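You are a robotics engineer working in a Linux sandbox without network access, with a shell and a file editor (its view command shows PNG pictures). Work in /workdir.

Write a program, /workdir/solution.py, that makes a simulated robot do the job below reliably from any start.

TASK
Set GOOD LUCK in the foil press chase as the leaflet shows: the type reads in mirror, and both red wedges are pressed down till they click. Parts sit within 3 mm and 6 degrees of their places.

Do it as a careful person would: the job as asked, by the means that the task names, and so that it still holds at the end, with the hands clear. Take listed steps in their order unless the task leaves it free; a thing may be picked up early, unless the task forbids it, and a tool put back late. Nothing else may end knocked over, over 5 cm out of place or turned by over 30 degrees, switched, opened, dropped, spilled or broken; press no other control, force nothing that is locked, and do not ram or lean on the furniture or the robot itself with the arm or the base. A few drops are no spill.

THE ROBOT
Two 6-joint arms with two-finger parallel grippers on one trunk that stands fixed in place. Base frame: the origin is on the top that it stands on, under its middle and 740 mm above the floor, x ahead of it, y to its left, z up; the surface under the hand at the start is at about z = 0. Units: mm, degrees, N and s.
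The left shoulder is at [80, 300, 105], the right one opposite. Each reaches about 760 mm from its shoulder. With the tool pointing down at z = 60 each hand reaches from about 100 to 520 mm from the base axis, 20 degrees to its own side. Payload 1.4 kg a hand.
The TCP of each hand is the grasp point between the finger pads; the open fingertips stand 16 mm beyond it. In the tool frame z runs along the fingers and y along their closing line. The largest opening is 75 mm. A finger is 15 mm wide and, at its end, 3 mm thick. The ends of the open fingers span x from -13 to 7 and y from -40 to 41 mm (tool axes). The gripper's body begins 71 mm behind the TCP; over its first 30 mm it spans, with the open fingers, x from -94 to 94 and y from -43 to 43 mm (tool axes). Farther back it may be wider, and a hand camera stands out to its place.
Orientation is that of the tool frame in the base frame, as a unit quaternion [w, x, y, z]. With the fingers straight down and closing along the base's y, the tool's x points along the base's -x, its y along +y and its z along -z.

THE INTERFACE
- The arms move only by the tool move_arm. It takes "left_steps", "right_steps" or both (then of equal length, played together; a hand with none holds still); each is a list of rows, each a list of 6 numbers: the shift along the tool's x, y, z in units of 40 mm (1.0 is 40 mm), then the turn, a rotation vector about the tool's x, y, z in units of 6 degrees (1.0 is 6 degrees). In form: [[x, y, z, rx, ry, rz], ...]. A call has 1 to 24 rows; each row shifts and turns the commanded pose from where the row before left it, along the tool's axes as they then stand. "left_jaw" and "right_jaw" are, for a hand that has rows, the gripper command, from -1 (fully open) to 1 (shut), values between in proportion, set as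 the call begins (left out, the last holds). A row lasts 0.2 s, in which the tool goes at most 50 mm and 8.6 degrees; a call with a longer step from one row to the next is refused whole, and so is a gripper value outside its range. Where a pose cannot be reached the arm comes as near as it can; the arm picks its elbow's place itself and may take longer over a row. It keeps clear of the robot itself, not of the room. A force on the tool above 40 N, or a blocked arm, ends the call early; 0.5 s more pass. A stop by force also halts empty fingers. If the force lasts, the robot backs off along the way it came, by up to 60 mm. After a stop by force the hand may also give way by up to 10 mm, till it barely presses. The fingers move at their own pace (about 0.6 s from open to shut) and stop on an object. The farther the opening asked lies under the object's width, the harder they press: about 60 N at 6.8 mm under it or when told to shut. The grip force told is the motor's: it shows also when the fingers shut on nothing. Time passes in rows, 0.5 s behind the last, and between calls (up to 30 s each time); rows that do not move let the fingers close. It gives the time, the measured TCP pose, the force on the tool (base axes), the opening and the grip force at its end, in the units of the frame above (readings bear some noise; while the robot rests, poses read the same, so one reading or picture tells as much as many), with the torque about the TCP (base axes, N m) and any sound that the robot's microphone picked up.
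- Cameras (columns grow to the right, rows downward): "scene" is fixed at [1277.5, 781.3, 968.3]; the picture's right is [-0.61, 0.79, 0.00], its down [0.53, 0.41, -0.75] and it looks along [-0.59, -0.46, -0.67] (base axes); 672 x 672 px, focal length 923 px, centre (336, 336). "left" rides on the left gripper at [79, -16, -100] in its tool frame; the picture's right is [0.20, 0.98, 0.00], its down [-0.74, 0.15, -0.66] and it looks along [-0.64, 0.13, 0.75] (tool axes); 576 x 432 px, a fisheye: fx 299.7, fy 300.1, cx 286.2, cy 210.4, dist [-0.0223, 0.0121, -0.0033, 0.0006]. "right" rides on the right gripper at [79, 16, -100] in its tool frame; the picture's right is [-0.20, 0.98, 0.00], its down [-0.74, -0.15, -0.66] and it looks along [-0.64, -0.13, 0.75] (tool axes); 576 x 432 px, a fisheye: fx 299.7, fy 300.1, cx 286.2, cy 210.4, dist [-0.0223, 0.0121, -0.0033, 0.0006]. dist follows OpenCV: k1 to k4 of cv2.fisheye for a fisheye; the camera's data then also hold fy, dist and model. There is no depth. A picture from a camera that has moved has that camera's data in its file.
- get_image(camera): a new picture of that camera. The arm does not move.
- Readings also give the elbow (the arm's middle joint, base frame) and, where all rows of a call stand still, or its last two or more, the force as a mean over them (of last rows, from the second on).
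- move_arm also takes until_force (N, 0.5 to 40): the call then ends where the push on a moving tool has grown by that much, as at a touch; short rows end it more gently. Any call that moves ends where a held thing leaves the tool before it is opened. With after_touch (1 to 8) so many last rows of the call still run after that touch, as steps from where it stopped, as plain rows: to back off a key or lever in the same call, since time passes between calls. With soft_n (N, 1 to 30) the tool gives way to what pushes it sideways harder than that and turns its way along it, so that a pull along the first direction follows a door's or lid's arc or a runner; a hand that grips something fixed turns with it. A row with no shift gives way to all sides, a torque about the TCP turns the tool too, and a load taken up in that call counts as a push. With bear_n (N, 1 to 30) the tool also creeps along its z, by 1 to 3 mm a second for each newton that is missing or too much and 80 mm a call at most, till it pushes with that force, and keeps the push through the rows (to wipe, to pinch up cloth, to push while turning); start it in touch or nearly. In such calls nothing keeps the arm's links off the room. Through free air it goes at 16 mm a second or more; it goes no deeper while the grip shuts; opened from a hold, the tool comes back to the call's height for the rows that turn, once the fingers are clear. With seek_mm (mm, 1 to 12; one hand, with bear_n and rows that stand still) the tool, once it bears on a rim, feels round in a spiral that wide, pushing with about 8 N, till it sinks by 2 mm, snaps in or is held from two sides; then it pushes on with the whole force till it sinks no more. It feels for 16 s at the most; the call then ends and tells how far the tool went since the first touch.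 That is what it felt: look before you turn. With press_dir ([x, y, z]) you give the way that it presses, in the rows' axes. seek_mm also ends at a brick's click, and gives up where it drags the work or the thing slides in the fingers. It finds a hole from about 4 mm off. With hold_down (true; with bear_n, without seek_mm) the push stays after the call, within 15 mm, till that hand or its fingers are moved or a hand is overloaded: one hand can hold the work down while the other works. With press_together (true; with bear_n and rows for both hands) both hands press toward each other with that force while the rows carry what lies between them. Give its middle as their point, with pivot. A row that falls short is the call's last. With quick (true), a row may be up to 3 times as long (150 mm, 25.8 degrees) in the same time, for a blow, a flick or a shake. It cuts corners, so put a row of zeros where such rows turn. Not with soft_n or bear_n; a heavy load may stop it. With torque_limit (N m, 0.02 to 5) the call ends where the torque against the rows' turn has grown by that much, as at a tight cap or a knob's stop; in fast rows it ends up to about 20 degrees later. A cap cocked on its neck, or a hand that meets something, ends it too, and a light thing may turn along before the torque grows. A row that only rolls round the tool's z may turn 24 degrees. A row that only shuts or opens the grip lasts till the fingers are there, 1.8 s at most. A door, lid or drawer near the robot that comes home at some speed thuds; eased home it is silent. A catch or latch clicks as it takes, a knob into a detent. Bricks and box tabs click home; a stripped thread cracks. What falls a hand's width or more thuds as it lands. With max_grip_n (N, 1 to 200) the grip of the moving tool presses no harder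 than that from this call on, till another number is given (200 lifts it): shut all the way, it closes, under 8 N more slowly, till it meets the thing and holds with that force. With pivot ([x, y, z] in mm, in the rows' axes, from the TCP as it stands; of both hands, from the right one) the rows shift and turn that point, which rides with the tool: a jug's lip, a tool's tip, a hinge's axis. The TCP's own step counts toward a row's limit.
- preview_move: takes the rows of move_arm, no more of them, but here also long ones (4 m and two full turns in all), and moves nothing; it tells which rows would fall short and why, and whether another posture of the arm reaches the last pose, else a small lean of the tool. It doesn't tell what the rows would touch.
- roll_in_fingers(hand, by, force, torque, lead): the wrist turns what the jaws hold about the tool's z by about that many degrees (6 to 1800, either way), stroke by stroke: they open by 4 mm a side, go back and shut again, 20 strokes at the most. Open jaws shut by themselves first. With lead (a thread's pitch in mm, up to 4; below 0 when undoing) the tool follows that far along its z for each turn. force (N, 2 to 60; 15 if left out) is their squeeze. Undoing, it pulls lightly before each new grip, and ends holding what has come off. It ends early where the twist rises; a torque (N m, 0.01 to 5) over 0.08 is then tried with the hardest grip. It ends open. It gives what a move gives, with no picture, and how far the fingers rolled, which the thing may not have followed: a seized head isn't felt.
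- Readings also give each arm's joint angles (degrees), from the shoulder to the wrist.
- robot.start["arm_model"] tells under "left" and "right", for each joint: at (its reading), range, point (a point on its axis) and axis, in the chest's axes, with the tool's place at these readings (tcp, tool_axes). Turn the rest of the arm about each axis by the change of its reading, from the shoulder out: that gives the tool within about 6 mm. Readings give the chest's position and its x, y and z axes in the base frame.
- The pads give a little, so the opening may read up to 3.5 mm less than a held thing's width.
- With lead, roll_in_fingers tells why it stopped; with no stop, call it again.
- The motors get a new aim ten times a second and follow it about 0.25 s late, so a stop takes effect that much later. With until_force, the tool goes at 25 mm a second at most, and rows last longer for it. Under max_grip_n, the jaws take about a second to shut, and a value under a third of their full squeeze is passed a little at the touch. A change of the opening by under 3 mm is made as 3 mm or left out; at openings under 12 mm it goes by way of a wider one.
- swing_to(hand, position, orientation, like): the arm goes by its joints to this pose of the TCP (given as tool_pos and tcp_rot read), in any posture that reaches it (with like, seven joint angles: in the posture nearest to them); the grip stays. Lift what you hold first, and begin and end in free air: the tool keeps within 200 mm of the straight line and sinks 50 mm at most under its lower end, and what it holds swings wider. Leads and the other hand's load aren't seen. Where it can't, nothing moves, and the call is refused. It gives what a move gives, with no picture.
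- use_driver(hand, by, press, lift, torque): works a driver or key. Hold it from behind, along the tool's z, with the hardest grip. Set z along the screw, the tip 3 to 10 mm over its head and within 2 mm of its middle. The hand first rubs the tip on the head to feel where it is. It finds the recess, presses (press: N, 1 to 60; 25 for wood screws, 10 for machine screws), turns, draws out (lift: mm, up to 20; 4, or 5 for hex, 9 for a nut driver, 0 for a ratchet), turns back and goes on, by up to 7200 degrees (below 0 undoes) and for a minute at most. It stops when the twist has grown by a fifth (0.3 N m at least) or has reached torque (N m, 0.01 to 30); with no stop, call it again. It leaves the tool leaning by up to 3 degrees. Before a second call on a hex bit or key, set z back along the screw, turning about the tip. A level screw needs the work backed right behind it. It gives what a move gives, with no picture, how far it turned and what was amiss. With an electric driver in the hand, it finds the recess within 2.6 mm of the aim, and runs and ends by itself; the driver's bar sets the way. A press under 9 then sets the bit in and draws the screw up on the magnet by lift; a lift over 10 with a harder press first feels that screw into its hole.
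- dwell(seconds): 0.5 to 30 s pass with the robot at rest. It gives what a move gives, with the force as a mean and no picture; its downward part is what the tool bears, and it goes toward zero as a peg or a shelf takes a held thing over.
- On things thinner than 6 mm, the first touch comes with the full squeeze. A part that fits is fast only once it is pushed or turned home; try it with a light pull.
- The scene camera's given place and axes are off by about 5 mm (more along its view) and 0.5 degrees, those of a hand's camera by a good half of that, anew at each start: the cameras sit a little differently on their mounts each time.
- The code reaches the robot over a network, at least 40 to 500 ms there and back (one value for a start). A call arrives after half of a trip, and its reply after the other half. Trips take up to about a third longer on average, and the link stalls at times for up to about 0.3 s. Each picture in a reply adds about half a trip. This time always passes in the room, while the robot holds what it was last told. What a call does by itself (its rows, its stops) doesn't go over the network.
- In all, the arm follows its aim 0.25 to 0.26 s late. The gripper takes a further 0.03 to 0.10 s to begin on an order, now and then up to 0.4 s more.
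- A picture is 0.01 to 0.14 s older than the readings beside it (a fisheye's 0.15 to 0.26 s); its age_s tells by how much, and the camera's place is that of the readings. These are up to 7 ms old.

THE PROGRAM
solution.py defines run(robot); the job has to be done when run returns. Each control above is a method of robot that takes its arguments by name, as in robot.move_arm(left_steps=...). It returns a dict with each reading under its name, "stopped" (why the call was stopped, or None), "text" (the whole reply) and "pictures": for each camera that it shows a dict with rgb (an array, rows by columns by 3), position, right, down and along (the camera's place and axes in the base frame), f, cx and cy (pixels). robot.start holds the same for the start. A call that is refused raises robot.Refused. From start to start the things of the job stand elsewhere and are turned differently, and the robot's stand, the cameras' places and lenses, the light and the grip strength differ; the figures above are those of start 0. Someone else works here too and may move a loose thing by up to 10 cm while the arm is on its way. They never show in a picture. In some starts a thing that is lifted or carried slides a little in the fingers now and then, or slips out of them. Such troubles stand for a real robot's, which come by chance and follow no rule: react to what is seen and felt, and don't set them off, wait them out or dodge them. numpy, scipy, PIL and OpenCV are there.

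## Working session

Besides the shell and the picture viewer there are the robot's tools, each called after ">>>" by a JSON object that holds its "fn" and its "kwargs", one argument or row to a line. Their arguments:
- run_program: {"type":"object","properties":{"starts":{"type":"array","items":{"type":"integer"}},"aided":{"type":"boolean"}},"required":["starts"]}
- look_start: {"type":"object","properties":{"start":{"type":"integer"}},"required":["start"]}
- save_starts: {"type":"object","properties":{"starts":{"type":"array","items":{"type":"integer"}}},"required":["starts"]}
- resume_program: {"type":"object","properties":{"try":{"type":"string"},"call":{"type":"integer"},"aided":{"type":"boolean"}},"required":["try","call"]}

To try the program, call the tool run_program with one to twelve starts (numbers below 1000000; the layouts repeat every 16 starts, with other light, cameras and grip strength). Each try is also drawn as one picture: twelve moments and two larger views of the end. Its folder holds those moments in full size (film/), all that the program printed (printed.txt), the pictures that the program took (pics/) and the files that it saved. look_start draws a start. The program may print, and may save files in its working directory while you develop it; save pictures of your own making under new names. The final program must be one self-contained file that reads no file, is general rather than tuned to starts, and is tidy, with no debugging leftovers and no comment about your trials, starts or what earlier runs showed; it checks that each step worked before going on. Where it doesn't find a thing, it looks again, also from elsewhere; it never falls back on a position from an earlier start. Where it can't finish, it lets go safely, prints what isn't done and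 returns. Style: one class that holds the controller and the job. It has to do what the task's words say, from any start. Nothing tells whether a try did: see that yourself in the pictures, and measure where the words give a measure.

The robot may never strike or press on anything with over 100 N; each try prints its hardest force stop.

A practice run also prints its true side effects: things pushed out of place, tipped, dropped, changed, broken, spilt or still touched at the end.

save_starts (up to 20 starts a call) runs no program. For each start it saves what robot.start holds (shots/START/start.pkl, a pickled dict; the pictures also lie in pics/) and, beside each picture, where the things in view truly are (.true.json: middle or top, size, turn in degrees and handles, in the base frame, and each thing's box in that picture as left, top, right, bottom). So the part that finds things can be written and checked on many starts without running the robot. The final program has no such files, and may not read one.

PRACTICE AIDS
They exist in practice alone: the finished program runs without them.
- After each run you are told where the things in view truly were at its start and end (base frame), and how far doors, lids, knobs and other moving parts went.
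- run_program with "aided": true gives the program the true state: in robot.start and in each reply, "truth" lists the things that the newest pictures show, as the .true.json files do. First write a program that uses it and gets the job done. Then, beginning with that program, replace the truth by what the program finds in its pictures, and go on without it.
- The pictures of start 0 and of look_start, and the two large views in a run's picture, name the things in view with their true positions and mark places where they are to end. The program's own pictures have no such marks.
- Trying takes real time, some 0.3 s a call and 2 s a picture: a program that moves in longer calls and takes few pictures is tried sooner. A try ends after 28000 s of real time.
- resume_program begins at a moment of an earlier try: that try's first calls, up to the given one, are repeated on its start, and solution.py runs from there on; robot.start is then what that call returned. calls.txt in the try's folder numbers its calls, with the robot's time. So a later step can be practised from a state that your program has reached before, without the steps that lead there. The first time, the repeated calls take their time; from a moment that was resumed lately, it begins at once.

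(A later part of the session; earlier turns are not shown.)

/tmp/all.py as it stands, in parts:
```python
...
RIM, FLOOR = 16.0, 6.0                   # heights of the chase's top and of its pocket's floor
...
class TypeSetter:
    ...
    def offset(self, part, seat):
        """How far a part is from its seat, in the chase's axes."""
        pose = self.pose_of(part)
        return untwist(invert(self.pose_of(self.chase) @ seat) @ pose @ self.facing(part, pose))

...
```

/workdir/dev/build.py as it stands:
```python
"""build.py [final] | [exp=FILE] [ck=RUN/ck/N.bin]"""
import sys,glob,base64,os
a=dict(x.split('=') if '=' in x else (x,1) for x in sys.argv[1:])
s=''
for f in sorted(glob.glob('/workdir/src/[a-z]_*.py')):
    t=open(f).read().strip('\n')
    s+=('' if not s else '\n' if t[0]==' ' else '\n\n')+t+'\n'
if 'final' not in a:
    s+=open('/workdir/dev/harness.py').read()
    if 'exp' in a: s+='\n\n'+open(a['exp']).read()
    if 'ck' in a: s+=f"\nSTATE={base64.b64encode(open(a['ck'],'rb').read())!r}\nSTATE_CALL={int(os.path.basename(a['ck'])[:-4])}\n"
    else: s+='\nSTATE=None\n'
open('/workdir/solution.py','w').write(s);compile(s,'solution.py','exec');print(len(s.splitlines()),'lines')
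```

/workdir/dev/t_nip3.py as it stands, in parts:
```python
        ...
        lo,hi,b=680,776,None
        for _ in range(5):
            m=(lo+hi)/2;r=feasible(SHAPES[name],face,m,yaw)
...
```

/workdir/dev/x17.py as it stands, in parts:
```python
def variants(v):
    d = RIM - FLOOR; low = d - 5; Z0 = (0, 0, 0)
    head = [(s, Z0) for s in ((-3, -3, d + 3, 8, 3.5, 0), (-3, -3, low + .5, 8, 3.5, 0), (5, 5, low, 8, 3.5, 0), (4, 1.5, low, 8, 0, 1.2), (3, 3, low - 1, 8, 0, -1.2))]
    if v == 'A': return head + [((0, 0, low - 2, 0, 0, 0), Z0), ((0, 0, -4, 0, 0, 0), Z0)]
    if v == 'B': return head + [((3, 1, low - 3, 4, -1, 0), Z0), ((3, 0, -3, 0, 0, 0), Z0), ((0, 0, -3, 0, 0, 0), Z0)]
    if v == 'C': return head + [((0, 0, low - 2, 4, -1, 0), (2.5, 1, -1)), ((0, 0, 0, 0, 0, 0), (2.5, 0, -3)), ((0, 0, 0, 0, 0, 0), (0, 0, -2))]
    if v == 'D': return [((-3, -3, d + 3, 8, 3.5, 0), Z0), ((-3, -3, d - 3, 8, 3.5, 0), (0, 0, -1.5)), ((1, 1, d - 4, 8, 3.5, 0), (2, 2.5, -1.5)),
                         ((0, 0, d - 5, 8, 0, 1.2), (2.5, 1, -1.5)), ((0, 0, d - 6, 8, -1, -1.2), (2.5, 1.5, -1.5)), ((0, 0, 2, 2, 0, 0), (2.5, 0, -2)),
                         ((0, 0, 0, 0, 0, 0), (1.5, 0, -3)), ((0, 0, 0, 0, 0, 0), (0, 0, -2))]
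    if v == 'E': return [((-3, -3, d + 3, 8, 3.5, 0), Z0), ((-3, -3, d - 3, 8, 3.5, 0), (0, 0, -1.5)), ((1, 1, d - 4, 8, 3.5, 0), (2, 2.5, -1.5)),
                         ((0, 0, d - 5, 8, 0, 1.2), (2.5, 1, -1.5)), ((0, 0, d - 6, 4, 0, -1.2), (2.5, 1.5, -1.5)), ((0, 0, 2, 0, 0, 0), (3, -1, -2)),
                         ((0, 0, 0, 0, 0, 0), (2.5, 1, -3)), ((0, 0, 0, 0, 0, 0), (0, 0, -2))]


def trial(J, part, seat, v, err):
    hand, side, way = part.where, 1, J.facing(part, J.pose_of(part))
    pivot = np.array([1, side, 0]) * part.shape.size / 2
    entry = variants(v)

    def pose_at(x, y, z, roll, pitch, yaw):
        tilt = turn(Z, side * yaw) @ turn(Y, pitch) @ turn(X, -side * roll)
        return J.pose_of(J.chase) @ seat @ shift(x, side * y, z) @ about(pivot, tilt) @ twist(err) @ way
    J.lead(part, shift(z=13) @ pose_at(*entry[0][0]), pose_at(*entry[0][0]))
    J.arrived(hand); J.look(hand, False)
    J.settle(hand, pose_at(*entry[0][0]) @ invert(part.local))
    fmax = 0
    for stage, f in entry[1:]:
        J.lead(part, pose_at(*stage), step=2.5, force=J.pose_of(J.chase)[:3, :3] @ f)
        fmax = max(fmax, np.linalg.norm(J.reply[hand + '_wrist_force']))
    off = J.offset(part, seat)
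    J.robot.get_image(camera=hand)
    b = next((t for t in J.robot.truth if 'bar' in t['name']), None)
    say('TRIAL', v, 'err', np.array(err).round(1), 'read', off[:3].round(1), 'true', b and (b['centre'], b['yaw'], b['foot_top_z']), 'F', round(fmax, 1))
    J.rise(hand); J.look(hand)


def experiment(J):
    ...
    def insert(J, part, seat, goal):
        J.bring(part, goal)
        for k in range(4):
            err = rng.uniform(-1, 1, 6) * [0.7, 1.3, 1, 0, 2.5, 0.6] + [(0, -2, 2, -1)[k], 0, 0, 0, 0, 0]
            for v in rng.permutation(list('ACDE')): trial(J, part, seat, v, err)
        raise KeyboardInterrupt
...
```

>>> {"fn": "run_program", "kwargs": {
  "starts": [173,102,96,131,135,138],
  "aided": true
}}

```text
start 173: the program ran to its end; ended at 330 s after 232 calls; force stops 0; side effects: type bar is still touched; picture: runs/052_start173/film.png
truly, at the start (base frame, mm): line spacing bar middle [589.0, 315.0, 5.0], turned -9.0 degrees; end spacer middle [309.0, 220.0, 10.0], turned 20.0 degrees; letter g type block middle [514.0, 72.0, 12.0], turned 160.0 degrees; letter o type block middle [449.0, 331.0, 12.0], turned -107.0 degrees; letter o type block middle [471.0, 287.0, 12.0], turned 73.0 degrees; letter d type block middle [230.0, 323.0, 12.0], turned 87.0 degrees; end spacer middle [307.0, 115.0, 10.0], turned 172.0 degrees; letter l type block middle [659.0, 187.0, 12.0], turned 104.0 degrees; letter u type block middle [65.0, 123.0, 12.0], turned -174.0 degrees; letter c type block middle [753.0, 182.0, 12.0], turned 179.0 degrees; letter k type block middle [711.0, 153.0, 12.0], turned 99.0 degrees; locking wedge middle [113.0, 43.0, 7.0], turned 131.0 degrees; locking wedge middle [137.0, 183.0, 7.0],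 turned -154.0 degrees; leaflet middle [440.0, -133.0, 133.0], turned 171.0 degrees; letter t type block middle [230.0, 140.0, 12.0], turned 176.0 degrees; letter e type block middle [610.0, 200.0, 12.0], turned 180.0 degrees
truly, at the end (base frame, mm): line spacing bar middle [449.0, 165.0, 50.0], turned -1.0 degrees; end spacer middle [309.0, 220.0, 10.0], turned 20.0 degrees; letter g type block middle [514.0, 72.0, 12.0], turned 160.0 degrees; letter o type block middle [449.0, 331.0, 12.0], turned -107.0 degrees; letter o type block middle [471.0, 287.0, 12.0], turned 73.0 degrees; letter d type block middle [230.0, 323.0, 12.0], turned 87.0 degrees; letter l type block middle [659.0, 187.0, 12.0], turned 104.0 degrees; letter u type block middle [65.0, 123.0, 12.0], turned -174.0 degrees; letter c type block middle [753.0, 182.0, 12.0], turned 179.0 degrees; letter k type block middle [711.0, 153.0, 12.0], turned 99.0 degrees; locking wedge middle [137.0, 183.0, 7.0], turned -154.0 degrees; letter e type block middle [610.0, 200.0, 12.0], turned 180.0 degrees; letter t type block middle [230.0, 140.0, 12.0], turned 176.0 degrees; leaflet middle [440.0, -133.0, 133.0], turned 171.0 degrees; leaflet middle [450.0, -571.0, 133.0], turned 0.0 degrees

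start 102: the program ran to its end; ended at 453 s after 250 calls; force stops 0; side effects: type bar is still touched; picture: runs/052_start102/film.png
truly, at the start (base frame, mm): line spacing bar middle [126.0, -69.0, 5.0], turned 91.0 degrees; end spacer middle [373.0, -320.0, 10.0], turned -36.0 degrees; letter g type block middle [330.0, -336.0, 12.0], turned 103.0 degrees; letter o type block middle [300.0, 166.0, 12.0], turned -97.0 degrees; letter o type block middle [217.0, -102.0, 12.0], turned -66.0 degrees; letter d type block middle [261.0, -463.0, 12.0], turned 83.0 degrees; letter l type block middle [391.0, -147.0, 12.0], turned -136.0 degrees; letter u type block middle [442.0, -254.0, 12.0], turned -41.0 degrees; letter c type block middle [138.0, 68.0, 12.0], turned 83.0 degrees; letter k type block middle [204.0, -37.0, 12.0], turned 148.0 degrees; locking wedge middle [426.0, -374.0, 7.0], turned 112.0 degrees; locking wedge middle [199.0, -548.0, 7.0], turned 119.0 degrees; letter t type block middle [310.0, -420.0, 12.0], turned -94.0 degrees; leaflet middle [611.0, -250.0, 133.0], turned -78.0 degrees; letter e type block middle [250.0, -40.0, 12.0], turned -90.0 degrees
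truly, at the end (base frame, mm): line spacing bar middle [283.0, -200.0, 47.0], turned 90.0 degrees; end spacer middle [373.0, -320.0, 10.0], turned -36.0 degrees; letter g type block middle [330.0, -336.0, 12.0], turned 103.0 degrees; letter o type block middle [300.0, 166.0, 12.0], turned -97.0 degrees; letter o type block middle [217.0, -102.0, 12.0], turned -66.0 degrees; letter d type block middle [261.0, -463.0, 12.0], turned 83.0 degrees; end spacer middle [142.0, -241.0, 10.0], turned -102.0 degrees; letter l type block middle [391.0, -147.0, 12.0], turned -136.0 degrees; letter u type block middle [442.0, -254.0, 12.0], turned -41.0 degrees; letter c type block middle [138.0, 68.0, 12.0], turned 83.0 degrees; letter k type block middle [204.0, -37.0, 12.0], turned 148.0 degrees; locking wedge middle [426.0, -374.0, 7.0], turned 112.0 degrees; locking wedge middle [199.0, -548.0, 7.0], turned 119.0 degrees; letter e type block middle [250.0, -40.0, 12.0], turned -90.0 degrees; letter t type block middle [310.0, -420.0, 12.0], turned -94.0 degrees; leaflet middle [611.0, -250.0, 133.0], turned -78.0 degrees

start 96: the program ran to its end; ended at 426 s after 285 calls; force stops 0; side effects: type bar is still touched; picture: runs/052_start96/film.png
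truly, at the start (base frame, mm): line spacing bar middle [796.0, 248.0, 5.0], turned -29.0 degrees; end spacer middle [299.0, 209.0, 10.0], turned 18.0 degrees; letter g type block middle [501.0, 42.0, 12.0], turned -46.0 degrees; letter o type block middle [703.0, 166.0, 12.0], turned -119.0 degrees; letter o type block middle [338.0, -5.0, 12.0], turned -145.0 degrees; letter d type block middle [445.0, 78.0, 12.0], turned 150.0 degrees; end spacer middle [220.0, 56.0, 10.0], turned 100.0 degrees; letter l type block middle [490.0, 345.0, 12.0], turned -11.0 degrees; letter u type block middle [105.0, 79.0, 12.0], turned 27.0 degrees; letter c type block middle [551.0, 95.0, 12.0], turned -80.0 degrees; letter k type block middle [652.0, 7.0, 12.0], turned -165.0 degrees; locking wedge middle [175.0, 189.0, 7.0], turned -71.0 degrees; locking wedge middle [350.0, 264.0, 7.0], turned 55.0 degrees; leaflet middle [479.0, -148.0, 133.0], turned 180.0 degrees; letter t type block middle [230.0, 140.0, 12.0], turned 176.0 degrees; letter e type block middle [610.0, 200.0, 12.0], turned 180.0 degrees
truly, at the end (base frame, mm): line spacing bar middle [448.0, 167.0, 44.0], turned 0.0 degrees; end spacer middle [299.0, 209.0, 10.0], turned 18.0 degrees; letter g type block middle [501.0, 42.0, 12.0], turned -46.0 degrees; letter o type block middle [703.0, 166.0, 12.0], turned -119.0 degrees; letter o type block middle [338.0, -5.0, 12.0], turned -145.0 degrees; letter d type block middle [445.0, 78.0, 12.0], turned 150.0 degrees; letter l type block middle [490.0, 345.0, 12.0], turned -11.0 degrees; letter c type block middle [551.0, 95.0, 12.0], turned -80.0 degrees; letter k type block middle [652.0, 7.0, 12.0], turned -165.0 degrees; locking wedge middle [175.0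, 189.0, 7.0], turned -71.0 degrees; locking wedge middle [350.0, 264.0, 7.0], turned 55.0 degrees; letter e type block middle [610.0, 200.0, 12.0], turned 180.0 degrees; letter t type block middle [230.0, 140.0, 12.0], turned 176.0 degrees; leaflet middle [479.0, -148.0, 133.0], turned 180.0 degrees; leaflet middle [450.0, -571.0, 133.0], turned 0.0 degrees

start 131: the program ran to its end; ended at 389 s after 241 calls; force stops 0; side effects: type bar is still touched; picture: runs/052_start131/film.png
truly, at the start (base frame, mm): line spacing bar middle [204.0, 118.0, 5.0], turned -29.0 degrees; end spacer middle [449.0, -510.0, 10.0], turned 30.0 degrees; letter g type block middle [308.0, -87.0, 12.0], turned 57.0 degrees; letter o type block middle [112.0, -30.0, 12.0], turned -150.0 degrees; letter o type block middle [466.0, -347.0, 12.0], turned -165.0 degrees; letter d type block middle [619.0, -521.0, 12.0], turned -119.0 degrees; end spacer middle [460.0, -158.0, 10.0], turned -2.0 degrees; letter l type block middle [162.0, -111.0, 12.0], turned 34.0 degrees; letter u type block middle [555.0, -245.0, 12.0], turned -148.0 degrees; letter c type block middle [497.0, -187.0, 12.0], turned -74.0 degrees; letter k type block middle [352.0, -57.0, 12.0], turned 169.0 degrees; locking wedge middle [707.0, -346.0, 7.0], turned 90.0 degrees; locking wedge middle [473.0, -560.0, 7.0], turned -27.0 degrees; letter t type block middle [516.0, -361.0, 12.0], turned -49.0 degrees; leaflet middle [513.0, 58.0, 133.0], turned -49.0 degrees; letter e type block middle [205.0, -134.0, 12.0], turned -45.0 degrees
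truly, at the end (base frame, mm): line spacing bar middle [341.0, -224.0, 49.0], turned -45.0 degrees; end spacer middle [449.0, -510.0, 10.0], turned 30.0 degrees; letter g type block middle [308.0, -87.0, 12.0], turned 57.0 degrees; letter o type block middle [112.0, -30.0, 12.0], turned -150.0 degrees; letter o type block middle [466.0, -347.0, 12.0], turned -165.0 degrees; end spacer middle [460.0, -158.0, 10.0], turned -2.0 degrees; letter l type block middle [162.0, -111.0, 12.0], turned 34.0 degrees; letter u type block middle [555.0, -245.0, 12.0], turned -148.0 degrees; letter c type block middle [497.0, -187.0, 12.0], turned -74.0 degrees; letter k type block middle [352.0, -57.0, 12.0], turned 169.0 degrees; locking wedge middle [707.0, -346.0, 7.0], turned 90.0 degrees; locking wedge middle [473.0, -560.0, 7.0], turned -27.0 degrees; letter e type block middle [205.0, -134.0, 12.0], turned -45.0 degrees; letter t type block middle [516.0, -361.0, 12.0], turned -49.0 degrees; leaflet middle [513.0, 58.0, 133.0], turned -49.0 degrees

start 135: the program ran to its end; ended at 385 s after 227 calls; force stops 0; side effects: type bar is still touched; picture: runs/052_start135/film.png
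truly, at the start (base frame, mm): line spacing bar middle [424.0, 496.0, 5.0], turned -135.0 degrees; end spacer middle [414.0, -17.0, 10.0], turned 5.0 degrees; letter g type block middle [154.0, 171.0, 12.0], turned -42.0 degrees; letter o type block middle [412.0, 124.0, 12.0], turned -165.0 degrees; letter d type block middle [335.0, -30.0, 12.0], turned -80.0 degrees; end spacer middle [243.0, -208.0, 10.0], turned 147.0 degrees; letter l type block middle [418.0, 245.0, 12.0], turned 2.0 degrees; letter u type block middle [165.0, -199.0, 12.0], turned 5.0 degrees; letter c type block middle [361.0, 242.0, 12.0], turned 175.0 degrees; letter k type block middle [284.0, 392.0, 12.0], turned 56.0 degrees; locking wedge middle [423.0, 58.0, 7.0], turned 58.0 degrees; locking wedge middle [408.0, 191.0, 7.0], turned 66.0 degrees; letter e type block middle [250.0, 260.0, 12.0], turned -90.0 degrees; letter t type block middle [310.0, -120.0, 12.0], turned -94.0 degrees; leaflet middle [572.0, 133.0, 133.0], turned -93.0 degrees
truly, at the end (base frame, mm): line spacing bar middle [283.0, 102.0, 46.0], turned 90.0 degrees; end spacer middle [414.0, -17.0, 10.0], turned 5.0 degrees; letter g type block middle [154.0, 171.0, 12.0], turned -42.0 degrees; letter o type block middle [412.0, 124.0, 12.0], turned -165.0 degrees; letter o type block middle [185.0, -278.0, 12.0], turned 119.0 degrees; letter d type block middle [335.0, -30.0, 12.0], turned -80.0 degrees; end spacer middle [243.0, -208.0, 10.0], turned 147.0 degrees; letter l type block middle [418.0, 245.0, 12.0], turned 2.0 degrees; letter u type block middle [165.0, -199.0, 12.0], turned 5.0 degrees; letter c type block middle [361.0, 242.0, 12.0], turned 175.0 degrees; letter k type block middle [284.0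, 392.0, 12.0], turned 56.0 degrees; locking wedge middle [423.0, 58.0, 7.0], turned 58.0 degrees; locking wedge middle [408.0, 191.0, 7.0], turned 66.0 degrees; letter e type block middle [250.0, 260.0, 12.0], turned -90.0 degrees; letter t type block middle [310.0, -120.0, 12.0], turned -94.0 degrees; leaflet middle [572.0, 133.0, 133.0], turned -93.0 degrees

start 138: the program ran to its end; ended at 409 s after 285 calls; force stops 0; side effects: type bar is still touched; picture: runs/052_start138/film.png
truly, at the start (base frame, mm): line spacing bar middle [154.0, 209.0, 5.0], turned 66.0 degrees; end spacer middle [235.0, -243.0, 10.0], turned -150.0 degrees; letter g type block middle [462.0, -47.0, 12.0], turned -24.0 degrees; letter o type block middle [378.0, -13.0, 12.0], turned -111.0 degrees; letter o type block middle [306.0, -333.0, 12.0], turned -131.0 degrees; letter d type block middle [81.0, -58.0, 12.0], turned 113.0 degrees; end spacer middle [410.0, -297.0, 10.0], turned -148.0 degrees; letter l type block middle [425.0, -1.0, 12.0], turned 88.0 degrees; letter u type block middle [369.0, -130.0, 12.0], turned -48.0 degrees; letter c type block middle [405.0, 118.0, 12.0], turned 6.0 degrees; letter k type block middle [189.0, 1.0, 12.0], turned -166.0 degrees; locking wedge middle [240.0, -133.0, 7.0], turned 167.0 degrees; locking wedge middle [194.0, -194.0, 7.0], turned 21.0 degrees; letter t type block middle [310.0, -220.0, 12.0], turned -94.0 degrees; letter e type block middle [250.0, 160.0, 12.0], turned -90.0 degrees; leaflet middle [610.0, 50.0, 133.0], turned -86.0 degrees
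truly, at the end (base frame, mm): line spacing bar middle [283.0, 3.0, 46.0], turned -89.0 degrees; end spacer middle [235.0, -243.0, 10.0], turned -150.0 degrees; letter g type block middle [462.0, -47.0, 12.0], turned -24.0 degrees; letter o type block middle [378.0, -13.0, 12.0], turned -111.0 degrees; letter o type block middle [306.0, -333.0, 12.0], turned -131.0 degrees; letter d type block middle [81.0, -58.0, 12.0], turned 113.0 degrees; end spacer middle [410.0, -297.0, 10.0], turned -148.0 degrees; letter l type block middle [425.0, -1.0, 12.0], turned 88.0 degrees; letter u type block middle [369.0, -130.0, 12.0], turned -48.0 degrees; letter c type block middle [405.0, 118.0, 12.0], turned 6.0 degrees; letter k type block middle [189.0, 1.0, 12.0], turned -166.0 degrees; locking wedge middle [240.0, -133.0, 7.0], turned 167.0 degrees; locking wedge middle [194.0, -194.0, 7.0], turned 21.0 degrees; letter t type block middle [310.0, -220.0, 12.0], turned -94.0 degrees; leaflet middle [610.0, 50.0, 133.0], turned -86.0 degrees
```

```bash
cd /workdir; for d in runs/052*/; do echo $d; grep -E 'TRIAL|raised|Error|!!' $d/trace.txt | sed -E 's/TRIAL //; s/  +/ /g; s/\.0([],])/\1/g' | cut -c1-130 | head -20; done
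```

```text
runs/052_start102/
A err [-0.5 0.3 0.7 0. -1.3 0.2] read [4. 0.4 2.7] true ([286, -206, 16], 90, [6, 27]) F 5.1
C err [-0.5 0.3 0.7 0. -1.3 0.2] read [-1. -0.9 -0.2] true ([285, -200, 12], 90, [6, 18]) F 3.4
E err [-0.5 0.3 0.7 0. -1.3 0.2] read [-0.5 -0.9 0.3] true ([285, -200, 13], 90, [6, 19]) F 3.7
D err [-0.5 0.3 0.7 0. -1.3 0.2] read [-0.9 -1. -0.9] true ([285, -200, 12], 90, [6, 17]) F 4.5
E err [-2. 0.7 1. 0. -2.1 -0.3] read [ 7.6 -4.7 3.2] true ([281, -210, 17], 89, [6, 27]) F 3.7
C err [-2. 0.7 1. 0. -2.1 -0.3] read [8.6 1.3 6. ] true ([287, -211, 19], 90, [11, 27]) F 5.0
A err [-2. 0.7 1. 0. -2.1 -0.3] read [2.9 4.3 8.3] true ([290, -204, 21], 89, [16, 27]) F 7.1
D err [-2. 0.7 1. 0. -2.1 -0.3] read [8.1 1.6 7.3] true ([288, -210, 20], 90, [12, 27]) F 4.1
E err [ 1.7 -0.7 -0.5 0. 1.4 -0.1] read [-0.3 -1.3 0.8] true ([285, -200, 13], 90, [6, 21]) F 4.8
A err [ 1.7 -0.7 -0.5 0. 1.4 -0.1] read [ 1.7 -0.9 1.4] true ([285, -200, 13], 90, [6, 21]) F 5.3
D err [ 1.7 -0.7 -0.5 0. 1.4 -0.1] read [ 1.1 -1. 0.9] true ([285, -200, 14], 90, [6, 22]) F 6.0
C err [ 1.7 -0.7 -0.5 0. 1.4 -0.1] read [ 0.7 -1.1 -0.1] true ([285, -200, 13], 90, [6, 20]) F 4.6
A err [-0.4 -0.2 -0.1 0. -2.2 0.2] read [-4.2 4.3 7.6] true ([290, -194, 19], 91, [11, 27]) F 6.3
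E err [-0.4 -0.2 -0.1 0. -2.2 0.2] read [-3.3 7.1 8.3] true ([293, -194, 21], 91, [15, 27]) F 8.1
D err [-0.4 -0.2 -0.1 0. -2.2 0.2] read [ 9.2 -0.9 6.7] true ([286, -209, 19], 91, [12, 27]) F 4.6
C err [-0.4 -0.2 -0.1 0. -2.2 0.2] read [ 1.1 -1.6 -0.6] true ([285, -200, 12], 90, [6, 17]) F 5.5
runs/052_start131/
E err [ 0.6 -0.9 0.3 0. -2.1 -0.1] read [ 0.8 -0. -0.2] true ([343, -223, 13], -45, [6, 19]) F 3.6
A err [ 0.6 -0.9 0.3 0. -2.1 -0.1] read [ 1.3 0.1 -0.6] true ([343, -223, 12], -45, [6, 18]) F 3.6
C err [ 0.6 -0.9 0.3 0. -2.1 -0.1] read [ 0.4 -0.1 -0.4] true ([343, -223, 12], -45, [6, 18]) F 3.5
D err [ 0.6 -0.9 0.3 0. -2.1 -0.1] read [8.7 5.5 3.7] true ([352, -225, 17], -45, [6, 27]) F 5.1
E err [-1.9 0.6 -0.7 0. -0.7 -0.2] read [ 0.6 0.1 -1.9] true ([343, -223, 11], -45, [6, 16]) F 3.6
C err [-1.9 0.6 -0.7 0. -0.7 -0.2] read [-0.2 1. -1.3] true ([343, -223, 11], -45, [6, 17]) F 3.5
D err [-1.9 0.6 -0.7 0. -0.7 -0.2] read [ 0.7 0.2 -1.9] true ([343, -223, 11], -45, [6, 16]) F 4.6
A err [-1.9 0.6 -0.7 0. -0.7 -0.2] read [ 0.7 0.9 -0.5] true ([343, -223, 12], -45, [6, 19]) F 4.3
A err [ 1.5 1.2 -0.3 0. -0.5 -0.3] read [ 0.9 0.7 -1.3] true ([343, -223, 11], -45, [6, 16]) F 4.3
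D err [ 1.5 1.2 -0.3 0. -0.5 -0.3] read [ 1.3 0.6 -1.5] true ([343, -223, 11], -45, [6, 16]) F 3.9
E err [ 1.5 1.2 -0.3 0. -0.5 -0.3] read [ 1. 0.1 -1.2] true ([343, -223, 11], -45, [6, 16]) F 5.5
C err [ 1.5 1.2 -0.3 0. -0.5 -0.3] read [ 0.8 -0.1 -1.5] true ([343, -223, 11], -45, [6, 16]) F 2.5
C err [-1.4 0.3 0.3 0. 2.1 -0.2] read [ 1. 0.2 -0. ] true ([343, -223, 13], -45, [6, 20]) F 3.4
A err [-1.4 0.3 0.3 0. 2.1 -0.2] read [-0.8 1.2 3.9] true ([343, -222, 17], -45, [8, 26]) F 2.8
D err [-1.4 0.3 0.3 0. 2.1 -0.2] read [ 1. -0.1 0.1] true ([343, -223, 13], -45, [6, 20]) F 3.0
E err [-1.4 0.3 0.3 0. 2.1 -0.2] read [ 1.1 -0.6 0.1] true ([343, -223, 13], -45, [6, 20]) F 5.6
runs/052_start135/
C err [-0.6 0.4 -0.8 0. 0. 0.2] read [ 1.1 -0.1 -0.6] true ([285, 100, 11], 90, [6, 16]) F 3.0
D err [-0.6 0.4 -0.8 0. 0. 0.2] read [ 1.4 -0.5 -0.4] true ([285, 100, 11], 90, [6, 16]) F 4.1
A err [-0.6 0.4 -0.8 0. 0. 0.2] read [ 2.3 0.4 -2.7] true ([285, 100, 12], 90, [6, 17]) F 2.9
E err [-0.6 0.4 -0.8 0. 0. 0.2] read [ 2.8 0.4 -2. ] true ([285, 100, 12], 90, [6, 19]) F 4.7
D err [-1.9 -0.1 0.5 0. -0.7 0.1] read [ 2.6 -0.1 -2.3] true ([285, 100, 11], 90, [6, 17]) F 2.7
A err [-1.9 -0.1 0.5 0. -0.7 0.1] read [ 1.3 0.8 -1.8] true ([285, 100, 12], 90, [6, 18]) F 3.5
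C err [-1.9 -0.1 0.5 0. -0.7 0.1] read [ 2.1 -0.7 -2.4] true ([285, 100, 11], 90, [6, 16]) F 4.1
E err [-1.9 -0.1 0.5 0. -0.7 0.1] read [-2.6 2.7 2.7] true ([289, 106, 17], 91, [6, 27]) F 4.7
D err [ 2.6 1. 0.3 0. 0. -0.2] read [ 3. -0.8 -1.7] true ([285, 100, 12], 90, [6, 18]) F 4.4
E err [ 2.6 1. 0.3 0. 0. -0.2] read [ 2.8 -0.7 -1.2] true ([285, 100, 12], 90, [6, 18]) F 4.9
A err [ 2.6 1. 0.3 0. 0. -0.2] read [ 2.7 -0.4 -1.8] true ([285, 100, 12], 90, [6, 17]) F 3.6
C err [ 2.6 1. 0.3 0. 0. -0.2] read [ 2.6 -0.7 -1.5] true ([285, 100, 12], 90, [6, 17]) F 4.0
A err [-0.6 -0.5 -1. 0. -0.3 -0.4] read [-0.7 -0.3 2.2] true ([286, 103, 16], 90, [6, 26]) F 5.5
C err [-0.6 -0.5 -1. 0. -0.3 -0.4] read [ 2.4 -0.6 -2.2] true ([285, 100, 11], 90, [6, 16]) F 4.5
D err [-0.6 -0.5 -1. 0. -0.3 -0.4] read [ 2.2 -0.3 -2.6] true ([285, 100, 11], 90, [6, 16]) F 4.6
E err [-0.6 -0.5 -1. 0. -0.3 -0.4] read [ 2. -0.9 -2.6] true ([285, 100, 11], 90, [6, 16]) F 3.6
runs/052_start138/
C err [ 0. 1.2 -0.5 0. -2.2 0.2] read [ 0.7 -0.2 -1.1] true ([285, 0, 11], -90, [6, 16]) F 5.9
D err [ 0. 1.2 -0.5 0. -2.2 0.2] read [ 1. -0.6 -0.7] true ([285, 0, 11], -90, [6, 17]) F 3.9
A err [ 0. 1.2 -0.5 0. -2.2 0.2] read [ 0.9 -0.6 0. ] true ([285, 0, 13], -90, [6, 19]) F 3.2
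E err [ 0. 1.2 -0.5 0. -2.2 0.2] read [ 0.7 -0.1 -0.9] true ([285, 0, 11], -90, [6, 17]) F 3.3
D err [-2.5 -0.8 0.5 0. -1.3 0.6] read [6.4 2.8 4. ] true ([288, -6, 17], -89, [6, 27]) F 4.3
C err [-2.5 -0.8 0.5 0. -1.3 0.6] read [ 0.9 -0.8 0.3] true ([285, 0, 12], -90, [6, 19]) F 3.4
A err [-2.5 -0.8 0.5 0. -1.3 0.6] read [ 1. -0.6 0.6] true ([285, 0, 13], -90, [6, 19]) F 3.9
E err [-2.5 -0.8 0.5 0. -1.3 0.6] read [ 1.1 -0.5 -0. ] true ([285, 0, 12], -90, [6, 18]) F 7.2
D err [ 2.3 0.8 0.1 0. -1.1 -0.3] read [ 1.3 -0.6 -0.9] true ([285, 0, 12], -90, [6, 17]) F 3.7
C err [ 2.3 0.8 0.1 0. -1.1 -0.3] read [ 1.3 -0.3 -0.5] true ([285, 0, 12], -90, [6, 17]) F 3.8
A err [ 2.3 0.8 0.1 0. -1.1 -0.3] read [ 1.7 -1.1 -0.2] true ([285, 0, 12], -90, [6, 17]) F 4.8
E err [ 2.3 0.8 0.1 0. -1.1 -0.3] read [ 1.5 0. -0.8] true ([285, 0, 12], -90, [6, 17]) F 4.2
E err [-1.3 1.2 -0.7 0. -1.1 0.3] read [-3.4 7. 5.2] true ([294, 6, 18], -89, [10, 27]) F 5.8
D err [-1.3 1.2 -0.7 0. -1.1 0.3] read [-3.9 8.5 5.4] true ([296, 6, 18], -89, [9, 27]) F 5.0
A err [-1.3 1.2 -0.7 0. -1.1 0.3] read [ 0.6 -0.4 1.5] true ([285, 0, 13], -90, [6, 20]) F 4.5
C err [-1.3 1.2 -0.7 0. -1.1 0.3] read [ 1.8 -0.2 0.6] true ([285, 0, 13], -90, [8, 19]) F 4.4
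runs/052_start173/
A err [ 0.2 0.2 -0. 0. 0.7 0.4] read [-1.6 -0.8 -1.3] true ([450, 165, 12], 0, [6, 18]) F 2.9
E err [ 0.2 0.2 -0. 0. 0.7 0.4] read [ 0.5 -0.8 1.3] true ([450, 165, 15], 0, [6, 25]) F 4.5
D err [ 0.2 0.2 -0. 0. 0.7 0.4] read [ 0.6 -0.1 -0.4] true ([450, 165, 14], 0, [6, 21]) F 6.8
C err [ 0.2 0.2 -0. 0. 0.7 0.4] read [ 0.1 -0.6 -0.9] true ([450, 165, 16], 0, [6, 26]) F 4.8
C err [-1.6 0.2 -1. 0. -0.3 -0.2] read [-1.4 -0.2 3. ] true ([451, 164, 17], -1, [7, 27]) F 5.8
E err [-1.6 0.2 -1. 0. -0.3 -0.2] read [ 0.1 0.2 -1.6] true ([450, 165, 12], 0, [6, 18]) F 6.8
A err [-1.6 0.2 -1. 0. -0.3 -0.2] read [-2. -1.2 3.1] true ([451, 165, 17], -1, [8, 26]) F 4.0
D err [-1.6 0.2 -1. 0. -0.3 -0.2] read [-0.5 -0.3 -1.3] true ([450, 165, 12], 0, [6, 18]) F 4.4
D err [ 2.7 0.2 0.2 0. -1.5 0.5] read [8.3 3.4 3.9] true ([440, 159, 17], 0, [6, 27]) F 5.3
C err [ 2.7 0.2 0.2 0. -1.5 0.5] read [9.3 3.3 2.7] true ([439, 159, 17], 0, [6, 28]) F 5.9
A err [ 2.7 0.2 0.2 0. -1.5 0.5] read [-0.5 -0.3 2. ] true ([451, 165, 17], 0, [8, 26]) F 3.2
E err [ 2.7 0.2 0.2 0. -1.5 0.5] read [10.2 2.4 2. ] true ([440, 161, 17], -1, [6, 27]) F 5.6
D err [-0.4 -1.2 -0.4 0. 1.7 -0.2] read [4.1 2.3 2.4] true ([442, 161, 17], -1, [6, 27]) F 5.4
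E err [-0.4 -1.2 -0.4 0. 1.7 -0.2] read [ 1. -2.9 7.1] true ([430, 165, 17], 1, [6, 28]) F 14.2
A err [-0.4 -1.2 -0.4 0. 1.7 -0.2] read [-1.2 -0.6 0.9] true ([452, 164, 18], -1, [6, 29]) F 7.5
C err [-0.4 -1.2 -0.4 0. 1.7 -0.2] read [-0.7 -0.7 0.4] true ([450, 164, 16], -1, [6, 27]) F 4.7
runs/052_start96/
A err [ 0.5 1.2 0.7 0. 0.5 -0.2] read [-0.4 0.4 -1.1] true ([450, 165, 11], 0, [6, 17]) F 3.6
C err [ 0.5 1.2 0.7 0. 0.5 -0.2] read [11.5 2.4 4.5] true ([437, 162, 18], 0, [9, 27]) F 7.2
D err [ 0.5 1.2 0.7 0. 0.5 -0.2] read [ 0.4 1.3 -1.5] true ([450, 165, 11], 0, [6, 17]) F 8.7
E err [ 0.5 1.2 0.7 0. 0.5 -0.2] read [ 0. -0.5 -1.7] true ([450, 165, 11], 0, [6, 16]) F 6.6
D err [-2.2 0.1 -0.8 0. 1.6 -0.5] read [-0.6 -0.9 -1.2] true ([450, 165, 11], 0, [6, 16]) F 3.5
E err [-2.2 0.1 -0.8 0. 1.6 -0.5] read [-0.7 0.2 -1.3] true ([450, 165, 11], 0, [6, 16]) F 5.6
A err [-2.2 0.1 -0.8 0. 1.6 -0.5] read [-1.2 0. -0.1] true ([450, 165, 12], 0, [6, 19]) F 4.6
C err [-2.2 0.1 -0.8 0. 1.6 -0.5] read [-0.6 -0.1 -0.5] true ([450, 165, 12], 0, [6, 18]) F 6.0
A err [ 2.5 -1.2 0.5 0. 0.4 -0.5] read [-0.3 -0.3 -1.1] true ([450, 165, 12], 0, [6, 17]) F 3.6
C err [ 2.5 -1.2 0.5 0. 0.4 -0.5] read [12.9 -0.6 3.6] true ([436, 165, 17], 0, [7, 27]) F 7.4
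E err [ 2.5 -1.2 0.5 0. 0.4 -0.5] read [14.7 -0.3 2.1] true ([436, 165, 17], -1, [6, 27]) F 4.1
D err [ 2.5 -1.2 0.5 0. 0.4 -0.5] read [13.6 2.8 3.5] true ([434, 161, 18], -1, [7, 28]) F 5.2
A err [-1.6 0.3 0.9 0. 1.4 -0.2] read [-1.9 -0.2 -1. ] true ([450, 165, 12], 0, [6, 18]) F 3.5
E err [-1.6 0.3 0.9 0. 1.4 -0.2] read [-1.3 0.1 -2.1] true ([450, 165, 12], 0, [6, 17]) F 5.2
C err [-1.6 0.3 0.9 0. 1.4 -0.2] read [-1.1 -0.2 -1.1] true ([450, 165, 12], 0, [6, 18]) F 4.6
D err [-1.6 0.3 0.9 0. 1.4 -0.2] read [-1.5 -0.3 -1.5] true ([450, 165, 12], 0, [6, 18]) F 7.4
```

```bash
cd /workdir && python - <<'EOF'
s=open('dev/x17.py').read()
a=s.index("def variants"); b=s.index("def trial")
s=s[:a]+'''def variants(v):
    d = RIM - FLOOR; low = d - 5; Z0 = (0, 0, 0); O = (0,) * 6
    test = [(O, (2, 0, -3)), (O, (-2.5, 0, -1.5))]
    P = lambda *l: [(s, Z0) for s in l]
    if v == 'A': return P((-3, -3, d + 3, 8, 3.5, 0), (-3, -3, low + .5, 8, 3.5, 0), (5, 5, low, 8, 3.5, 0), (4, 1.5, low, 8, 0, 1.2), (3, 3, low - 1, 8, 0, -1.2), (0, 0, low - 2, 0, 0, 0)) + test
    if v == 'F': return P((-3, -3, d + 3, 8, 5.5, 0), (-3, -3, low, 8, 5.5, 0), (5, 5, low - 1, 8, 5.5, 0), (4, 1.5, low - 1, 8, 1, 1.2), (3, 3, low - 2, 8, 0, -1.2)) + [((0, 0, 3, 4, -1, 0), (2, 1, -1))] + test
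    if v == 'G': return P((-3, -3, d + 3, 8, 5.5, 0), (-3, -3, low, 8, 5.5, 0), (5, 5, low - 1, 8, 5.5, 0), (4, 3, 1, 4, 5, 0), (4, 1.5, 1, 4, 1, 1.5), (4, 2, 0, 4, 0, -1.5), (3, 0, -1, 0, -1, 1)) + test


'''+s[b:]
s=s.replace("    fmax = 0\n","    fmax = 0; offs = []\n").replace("    off = J.offset(part, seat)\n","").replace("'_wrist_force']))\n","'_wrist_force'])); offs.append(J.offset(part, seat))\n")
s=s.replace("'err', np.array(err).round(1), 'read', off[:3].round(1), 'true', b and (b['centre'], b['yaw'], b['foot_top_z']), 'F', round(fmax, 1))","'err', np.array(err)[[0, 1, 4]].round(1), 'read', offs[-2][:3].round(1), 'travel', round(offs[-2][0] - offs[-1][0], 1), 'up', round(offs[-1][2], 1), 'true', b and (b['centre'][:2], b['foot_top_z']))")
s=s.replace("range(4):","range(5):").replace("(0, -2, 2, -1)[k]","(0, -1.5, 1.5, -1, 0.5)[k]").replace("list('ACDE')","list('AFG')")
open('dev/x18.py','w').write(s)
EOF
python dev/build.py exp=dev/x18.py
```

```text
2478 lines
```

>>> {"fn": "run_program", "kwargs": {
  "starts": [173,102,96,131,109,138],
  "aided": true
}}

```text
start 173: the program ran to its end; ended at 348 s after 226 calls; force stops 0; side effects: type bar is still touched; picture: runs/053_start173/film.png
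truly, at the start (base frame, mm): line spacing bar middle [589.0, 315.0, 5.0], turned -9.0 degrees; end spacer middle [309.0, 220.0, 10.0], turned 20.0 degrees; letter g type block middle [514.0, 72.0, 12.0], turned 160.0 degrees; letter o type block middle [449.0, 331.0, 12.0], turned -107.0 degrees; letter o type block middle [471.0, 287.0, 12.0], turned 73.0 degrees; letter d type block middle [230.0, 323.0, 12.0], turned 87.0 degrees; end spacer middle [307.0, 115.0, 10.0], turned 172.0 degrees; letter l type block middle [659.0, 187.0, 12.0], turned 104.0 degrees; letter u type block middle [65.0, 123.0, 12.0], turned -174.0 degrees; letter c type block middle [753.0, 182.0, 12.0], turned 179.0 degrees; letter k type block middle [711.0, 153.0, 12.0], turned 99.0 degrees; locking wedge middle [113.0, 43.0, 7.0], turned 131.0 degrees; locking wedge middle [137.0, 183.0, 7.0], turned -154.0 degrees; leaflet middle [440.0, -133.0, 133.0], turned 171.0 degrees; letter t type block middle [230.0, 140.0, 12.0], turned 176.0 degrees; letter e type block middle [610.0, 200.0, 12.0], turned 180.0 degrees
truly, at the end (base frame, mm): line spacing bar middle [443.0, 164.0, 58.0], turned 0.0 degrees; end spacer middle [309.0, 220.0, 10.0], turned 20.0 degrees; letter g type block middle [514.0, 72.0, 12.0], turned 160.0 degrees; letter o type block middle [449.0, 331.0, 12.0], turned -107.0 degrees; letter o type block middle [471.0, 287.0, 12.0], turned 73.0 degrees; letter d type block middle [230.0, 323.0, 12.0], turned 87.0 degrees; letter l type block middle [659.0, 187.0, 12.0], turned 104.0 degrees; letter u type block middle [65.0, 123.0, 12.0], turned -174.0 degrees; letter c type block middle [753.0, 182.0, 12.0], turned 179.0 degrees; letter k type block middle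 [711.0, 153.0, 12.0], turned 99.0 degrees; locking wedge middle [137.0, 183.0, 7.0], turned -154.0 degrees; letter e type block middle [610.0, 200.0, 12.0], turned 180.0 degrees; leaflet middle [440.0, -133.0, 133.0], turned 171.0 degrees; leaflet middle [450.0, -571.0, 133.0], turned 0.0 degrees

start 102: the program ran to its end; ended at 450 s after 249 calls; force stops 0; side effects: type bar is still touched; picture: runs/053_start102/film.png
truly, at the start (base frame, mm): line spacing bar middle [126.0, -69.0, 5.0], turned 91.0 degrees; end spacer middle [373.0, -320.0, 10.0], turned -36.0 degrees; letter g type block middle [330.0, -336.0, 12.0], turned 103.0 degrees; letter o type block middle [300.0, 166.0, 12.0], turned -97.0 degrees; letter o type block middle [217.0, -102.0, 12.0], turned -66.0 degrees; letter d type block middle [261.0, -463.0, 12.0], turned 83.0 degrees; letter l type block middle [391.0, -147.0, 12.0], turned -136.0 degrees; letter u type block middle [442.0, -254.0, 12.0], turned -41.0 degrees; letter c type block middle [138.0, 68.0, 12.0], turned 83.0 degrees; letter k type block middle [204.0, -37.0, 12.0], turned 148.0 degrees; locking wedge middle [426.0, -374.0, 7.0], turned 112.0 degrees; locking wedge middle [199.0, -548.0, 7.0], turned 119.0 degrees; letter t type block middle [310.0, -420.0, 12.0], turned -94.0 degrees; leaflet middle [611.0, -250.0, 133.0], turned -78.0 degrees; letter e type block middle [250.0, -40.0, 12.0], turned -90.0 degrees
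truly, at the end (base frame, mm): line spacing bar middle [284.0, -199.0, 47.0], turned 90.0 degrees; end spacer middle [373.0, -320.0, 10.0], turned -36.0 degrees; letter g type block middle [330.0, -336.0, 12.0], turned 103.0 degrees; letter o type block middle [300.0, 166.0, 12.0], turned -97.0 degrees; letter o type block middle [217.0, -102.0, 12.0], turned -66.0 degrees; letter d type block middle [261.0, -463.0, 12.0], turned 83.0 degrees; end spacer middle [142.0, -241.0, 10.0], turned -102.0 degrees; letter l type block middle [391.0, -147.0, 12.0], turned -136.0 degrees; letter u type block middle [442.0, -254.0, 12.0], turned -41.0 degrees; letter c type block middle [138.0, 68.0, 12.0], turned 83.0 degrees; letter k type block middle [204.0, -37.0, 12.0], turned 148.0 degrees; locking wedge middle [426.0, -374.0, 7.0], turned 112.0 degrees; locking wedge middle [199.0, -548.0, 7.0], turned 119.0 degrees; letter e type block middle [250.0, -40.0, 12.0], turned -90.0 degrees; letter t type block middle [310.0, -420.0, 12.0], turned -94.0 degrees; leaflet middle [611.0, -250.0, 133.0], turned -78.0 degrees

start 96: the program ran to its end; ended at 460 s after 295 calls; force stops 0; side effects: type bar is still touched; picture: runs/053_start96/film.png
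truly, at the start (base frame, mm): line spacing bar middle [796.0, 248.0, 5.0], turned -29.0 degrees; end spacer middle [299.0, 209.0, 10.0], turned 18.0 degrees; letter g type block middle [501.0, 42.0, 12.0], turned -46.0 degrees; letter o type block middle [703.0, 166.0, 12.0], turned -119.0 degrees; letter o type block middle [338.0, -5.0, 12.0], turned -145.0 degrees; letter d type block middle [445.0, 78.0, 12.0], turned 150.0 degrees; end spacer middle [220.0, 56.0, 10.0], turned 100.0 degrees; letter l type block middle [490.0, 345.0, 12.0], turned -11.0 degrees; letter u type block middle [105.0, 79.0, 12.0], turned 27.0 degrees; letter c type block middle [551.0, 95.0, 12.0], turned -80.0 degrees; letter k type block middle [652.0, 7.0, 12.0], turned -165.0 degrees; locking wedge middle [175.0, 189.0, 7.0], turned -71.0 degrees; locking wedge middle [350.0, 264.0, 7.0], turned 55.0 degrees; leaflet middle [479.0, -148.0, 133.0], turned 180.0 degrees; letter t type block middle [230.0, 140.0, 12.0], turned 176.0 degrees; letter e type block middle [610.0, 200.0, 12.0], turned 180.0 degrees
truly, at the end (base frame, mm): line spacing bar middle [451.0, 168.0, 53.0], turned 0.0 degrees; end spacer middle [299.0, 209.0, 10.0], turned 18.0 degrees; letter g type block middle [501.0, 42.0, 12.0], turned -46.0 degrees; letter o type block middle [703.0, 166.0, 12.0], turned -119.0 degrees; letter o type block middle [338.0, -5.0, 12.0], turned -145.0 degrees; letter d type block middle [445.0, 78.0, 12.0], turned 150.0 degrees; letter l type block middle [490.0, 345.0, 12.0], turned -11.0 degrees; letter c type block middle [551.0, 95.0, 12.0], turned -80.0 degrees; letter k type block middle [652.0, 7.0, 12.0], turned -165.0 degrees; locking wedge middle [175.0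, 189.0, 7.0], turned -71.0 degrees; locking wedge middle [348.0, 264.0, 7.0], turned 56.0 degrees; letter e type block middle [610.0, 200.0, 12.0], turned 180.0 degrees; letter t type block middle [230.0, 140.0, 12.0], turned 176.0 degrees; leaflet middle [479.0, -148.0, 133.0], turned 180.0 degrees; leaflet middle [450.0, -571.0, 133.0], turned 0.0 degrees
Trouble with the bar: no room to put it down.

start 131: the program ran to its end; ended at 387 s after 240 calls; force stops 0; side effects: type bar is still touched; picture: runs/053_start131/film.png
truly, at the start (base frame, mm): line spacing bar middle [204.0, 118.0, 5.0], turned -29.0 degrees; end spacer middle [449.0, -510.0, 10.0], turned 30.0 degrees; letter g type block middle [308.0, -87.0, 12.0], turned 57.0 degrees; letter o type block middle [112.0, -30.0, 12.0], turned -150.0 degrees; letter o type block middle [466.0, -347.0, 12.0], turned -165.0 degrees; letter d type block middle [619.0, -521.0, 12.0], turned -119.0 degrees; end spacer middle [460.0, -158.0, 10.0], turned -2.0 degrees; letter l type block middle [162.0, -111.0, 12.0], turned 34.0 degrees; letter u type block middle [555.0, -245.0, 12.0], turned -148.0 degrees; letter c type block middle [497.0, -187.0, 12.0], turned -74.0 degrees; letter k type block middle [352.0, -57.0, 12.0], turned 169.0 degrees; locking wedge middle [707.0, -346.0, 7.0], turned 90.0 degrees; locking wedge middle [473.0, -560.0, 7.0], turned -27.0 degrees; letter t type block middle [516.0, -361.0, 12.0], turned -49.0 degrees; leaflet middle [513.0, 58.0, 133.0], turned -49.0 degrees; letter e type block middle [205.0, -134.0, 12.0], turned -45.0 degrees
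truly, at the end (base frame, mm): line spacing bar middle [339.0, -223.0, 48.0], turned -45.0 degrees; end spacer middle [449.0, -510.0, 10.0], turned 30.0 degrees; letter g type block middle [308.0, -87.0, 12.0], turned 57.0 degrees; letter o type block middle [112.0, -30.0, 12.0], turned -150.0 degrees; letter o type block middle [466.0, -347.0, 12.0], turned -165.0 degrees; end spacer middle [460.0, -158.0, 10.0], turned -2.0 degrees; letter l type block middle [162.0, -111.0, 12.0], turned 34.0 degrees; letter u type block middle [555.0, -245.0, 12.0], turned -148.0 degrees; letter c type block middle [497.0, -187.0, 12.0], turned -74.0 degrees; letter k type block middle [352.0, -57.0, 12.0], turned 169.0 degrees; locking wedge middle [707.0, -346.0, 7.0], turned 90.0 degrees; locking wedge middle [473.0, -560.0, 7.0], turned -27.0 degrees; letter e type block middle [205.0, -134.0, 12.0], turned -45.0 degrees; letter t type block middle [516.0, -361.0, 12.0], turned -49.0 degrees; leaflet middle [513.0, 58.0, 133.0], turned -49.0 degrees

start 109: the program ran to its end; ended at 359 s after 225 calls; force stops 0; side effects: type bar is still touched; picture: runs/053_start109/film.png
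truly, at the start (base frame, mm): line spacing bar middle [589.0, 315.0, 5.0], turned -9.0 degrees; end spacer middle [309.0, 220.0, 10.0], turned 20.0 degrees; letter g type block middle [514.0, 72.0, 12.0], turned 160.0 degrees; letter o type block middle [449.0, 331.0, 12.0], turned -107.0 degrees; letter o type block middle [471.0, 287.0, 12.0], turned 73.0 degrees; letter d type block middle [230.0, 323.0, 12.0], turned 87.0 degrees; end spacer middle [307.0, 115.0, 10.0], turned 172.0 degrees; letter l type block middle [659.0, 187.0, 12.0], turned 104.0 degrees; letter u type block middle [65.0, 123.0, 12.0], turned -174.0 degrees; letter c type block middle [753.0, 182.0, 12.0], turned 179.0 degrees; letter k type block middle [711.0, 153.0, 12.0], turned 99.0 degrees; locking wedge middle [113.0, 43.0, 7.0], turned 131.0 degrees; locking wedge middle [137.0, 183.0, 7.0], turned -154.0 degrees; leaflet middle [440.0, -133.0, 133.0], turned 171.0 degrees; letter t type block middle [230.0, 140.0, 12.0], turned 176.0 degrees; letter e type block middle [610.0, 200.0, 12.0], turned 180.0 degrees
truly, at the end (base frame, mm): line spacing bar middle [437.0, 164.0, 47.0], turned 0.0 degrees; end spacer middle [309.0, 220.0, 10.0], turned 20.0 degrees; letter g type block middle [514.0, 72.0, 12.0], turned 160.0 degrees; letter o type block middle [449.0, 331.0, 12.0], turned -107.0 degrees; letter o type block middle [471.0, 287.0, 12.0], turned 73.0 degrees; letter d type block middle [230.0, 323.0, 12.0], turned 87.0 degrees; letter l type block middle [659.0, 187.0, 12.0], turned 104.0 degrees; letter u type block middle [65.0, 123.0, 12.0], turned -174.0 degrees; letter c type block middle [753.0, 182.0, 12.0], turned 179.0 degrees; letter k type block middle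 [711.0, 153.0, 12.0], turned 99.0 degrees; locking wedge middle [113.0, 43.0, 7.0], turned 131.0 degrees; locking wedge middle [137.0, 183.0, 7.0], turned -154.0 degrees; letter e type block middle [610.0, 200.0, 12.0], turned 180.0 degrees; leaflet middle [440.0, -133.0, 133.0], turned 171.0 degrees; leaflet middle [450.0, -571.0, 133.0], turned 0.0 degrees

start 138: the program ran to its end; ended at 548 s after 377 calls; force stops 0; side effects: type bar is still touched; picture: runs/053_start138/film.png
truly, at the start (base frame, mm): line spacing bar middle [154.0, 209.0, 5.0], turned 66.0 degrees; end spacer middle [235.0, -243.0, 10.0], turned -150.0 degrees; letter g type block middle [462.0, -47.0, 12.0], turned -24.0 degrees; letter o type block middle [378.0, -13.0, 12.0], turned -111.0 degrees; letter o type block middle [306.0, -333.0, 12.0], turned -131.0 degrees; letter d type block middle [81.0, -58.0, 12.0], turned 113.0 degrees; end spacer middle [410.0, -297.0, 10.0], turned -148.0 degrees; letter l type block middle [425.0, -1.0, 12.0], turned 88.0 degrees; letter u type block middle [369.0, -130.0, 12.0], turned -48.0 degrees; letter c type block middle [405.0, 118.0, 12.0], turned 6.0 degrees; letter k type block middle [189.0, 1.0, 12.0], turned -166.0 degrees; locking wedge middle [240.0, -133.0, 7.0], turned 167.0 degrees; locking wedge middle [194.0, -194.0, 7.0], turned 21.0 degrees; letter t type block middle [310.0, -220.0, 12.0], turned -94.0 degrees; letter e type block middle [250.0, 160.0, 12.0], turned -90.0 degrees; leaflet middle [610.0, 50.0, 133.0], turned -86.0 degrees
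truly, at the end (base frame, mm): line spacing bar middle [284.0, 5.0, 48.0], turned 91.0 degrees; end spacer middle [235.0, -243.0, 10.0], turned -150.0 degrees; letter g type block middle [462.0, -47.0, 12.0], turned -24.0 degrees; letter o type block middle [378.0, -13.0, 12.0], turned -111.0 degrees; letter o type block middle [306.0, -333.0, 12.0], turned -131.0 degrees; letter d type block middle [81.0, -58.0, 12.0], turned 113.0 degrees; end spacer middle [410.0, -297.0, 10.0], turned -148.0 degrees; letter l type block middle [425.0, -1.0, 12.0], turned 88.0 degrees; letter u type block middle [369.0, -130.0, 12.0], turned -48.0 degrees; letter c type block middle [405.0, 118.0, 12.0], turned 6.0 degrees; letter k type block middle [189.0, 1.0, 12.0], turned -166.0 degrees; locking wedge middle [240.0, -133.0, 7.0], turned 167.0 degrees; locking wedge middle [194.0, -194.0, 7.0], turned 21.0 degrees; letter e type block middle [250.0, 160.0, 12.0], turned -90.0 degrees; letter t type block middle [310.0, -220.0, 12.0], turned -94.0 degrees; leaflet middle [610.0, 50.0, 133.0], turned -86.0 degrees
Trouble with the bar: out of reach.
```

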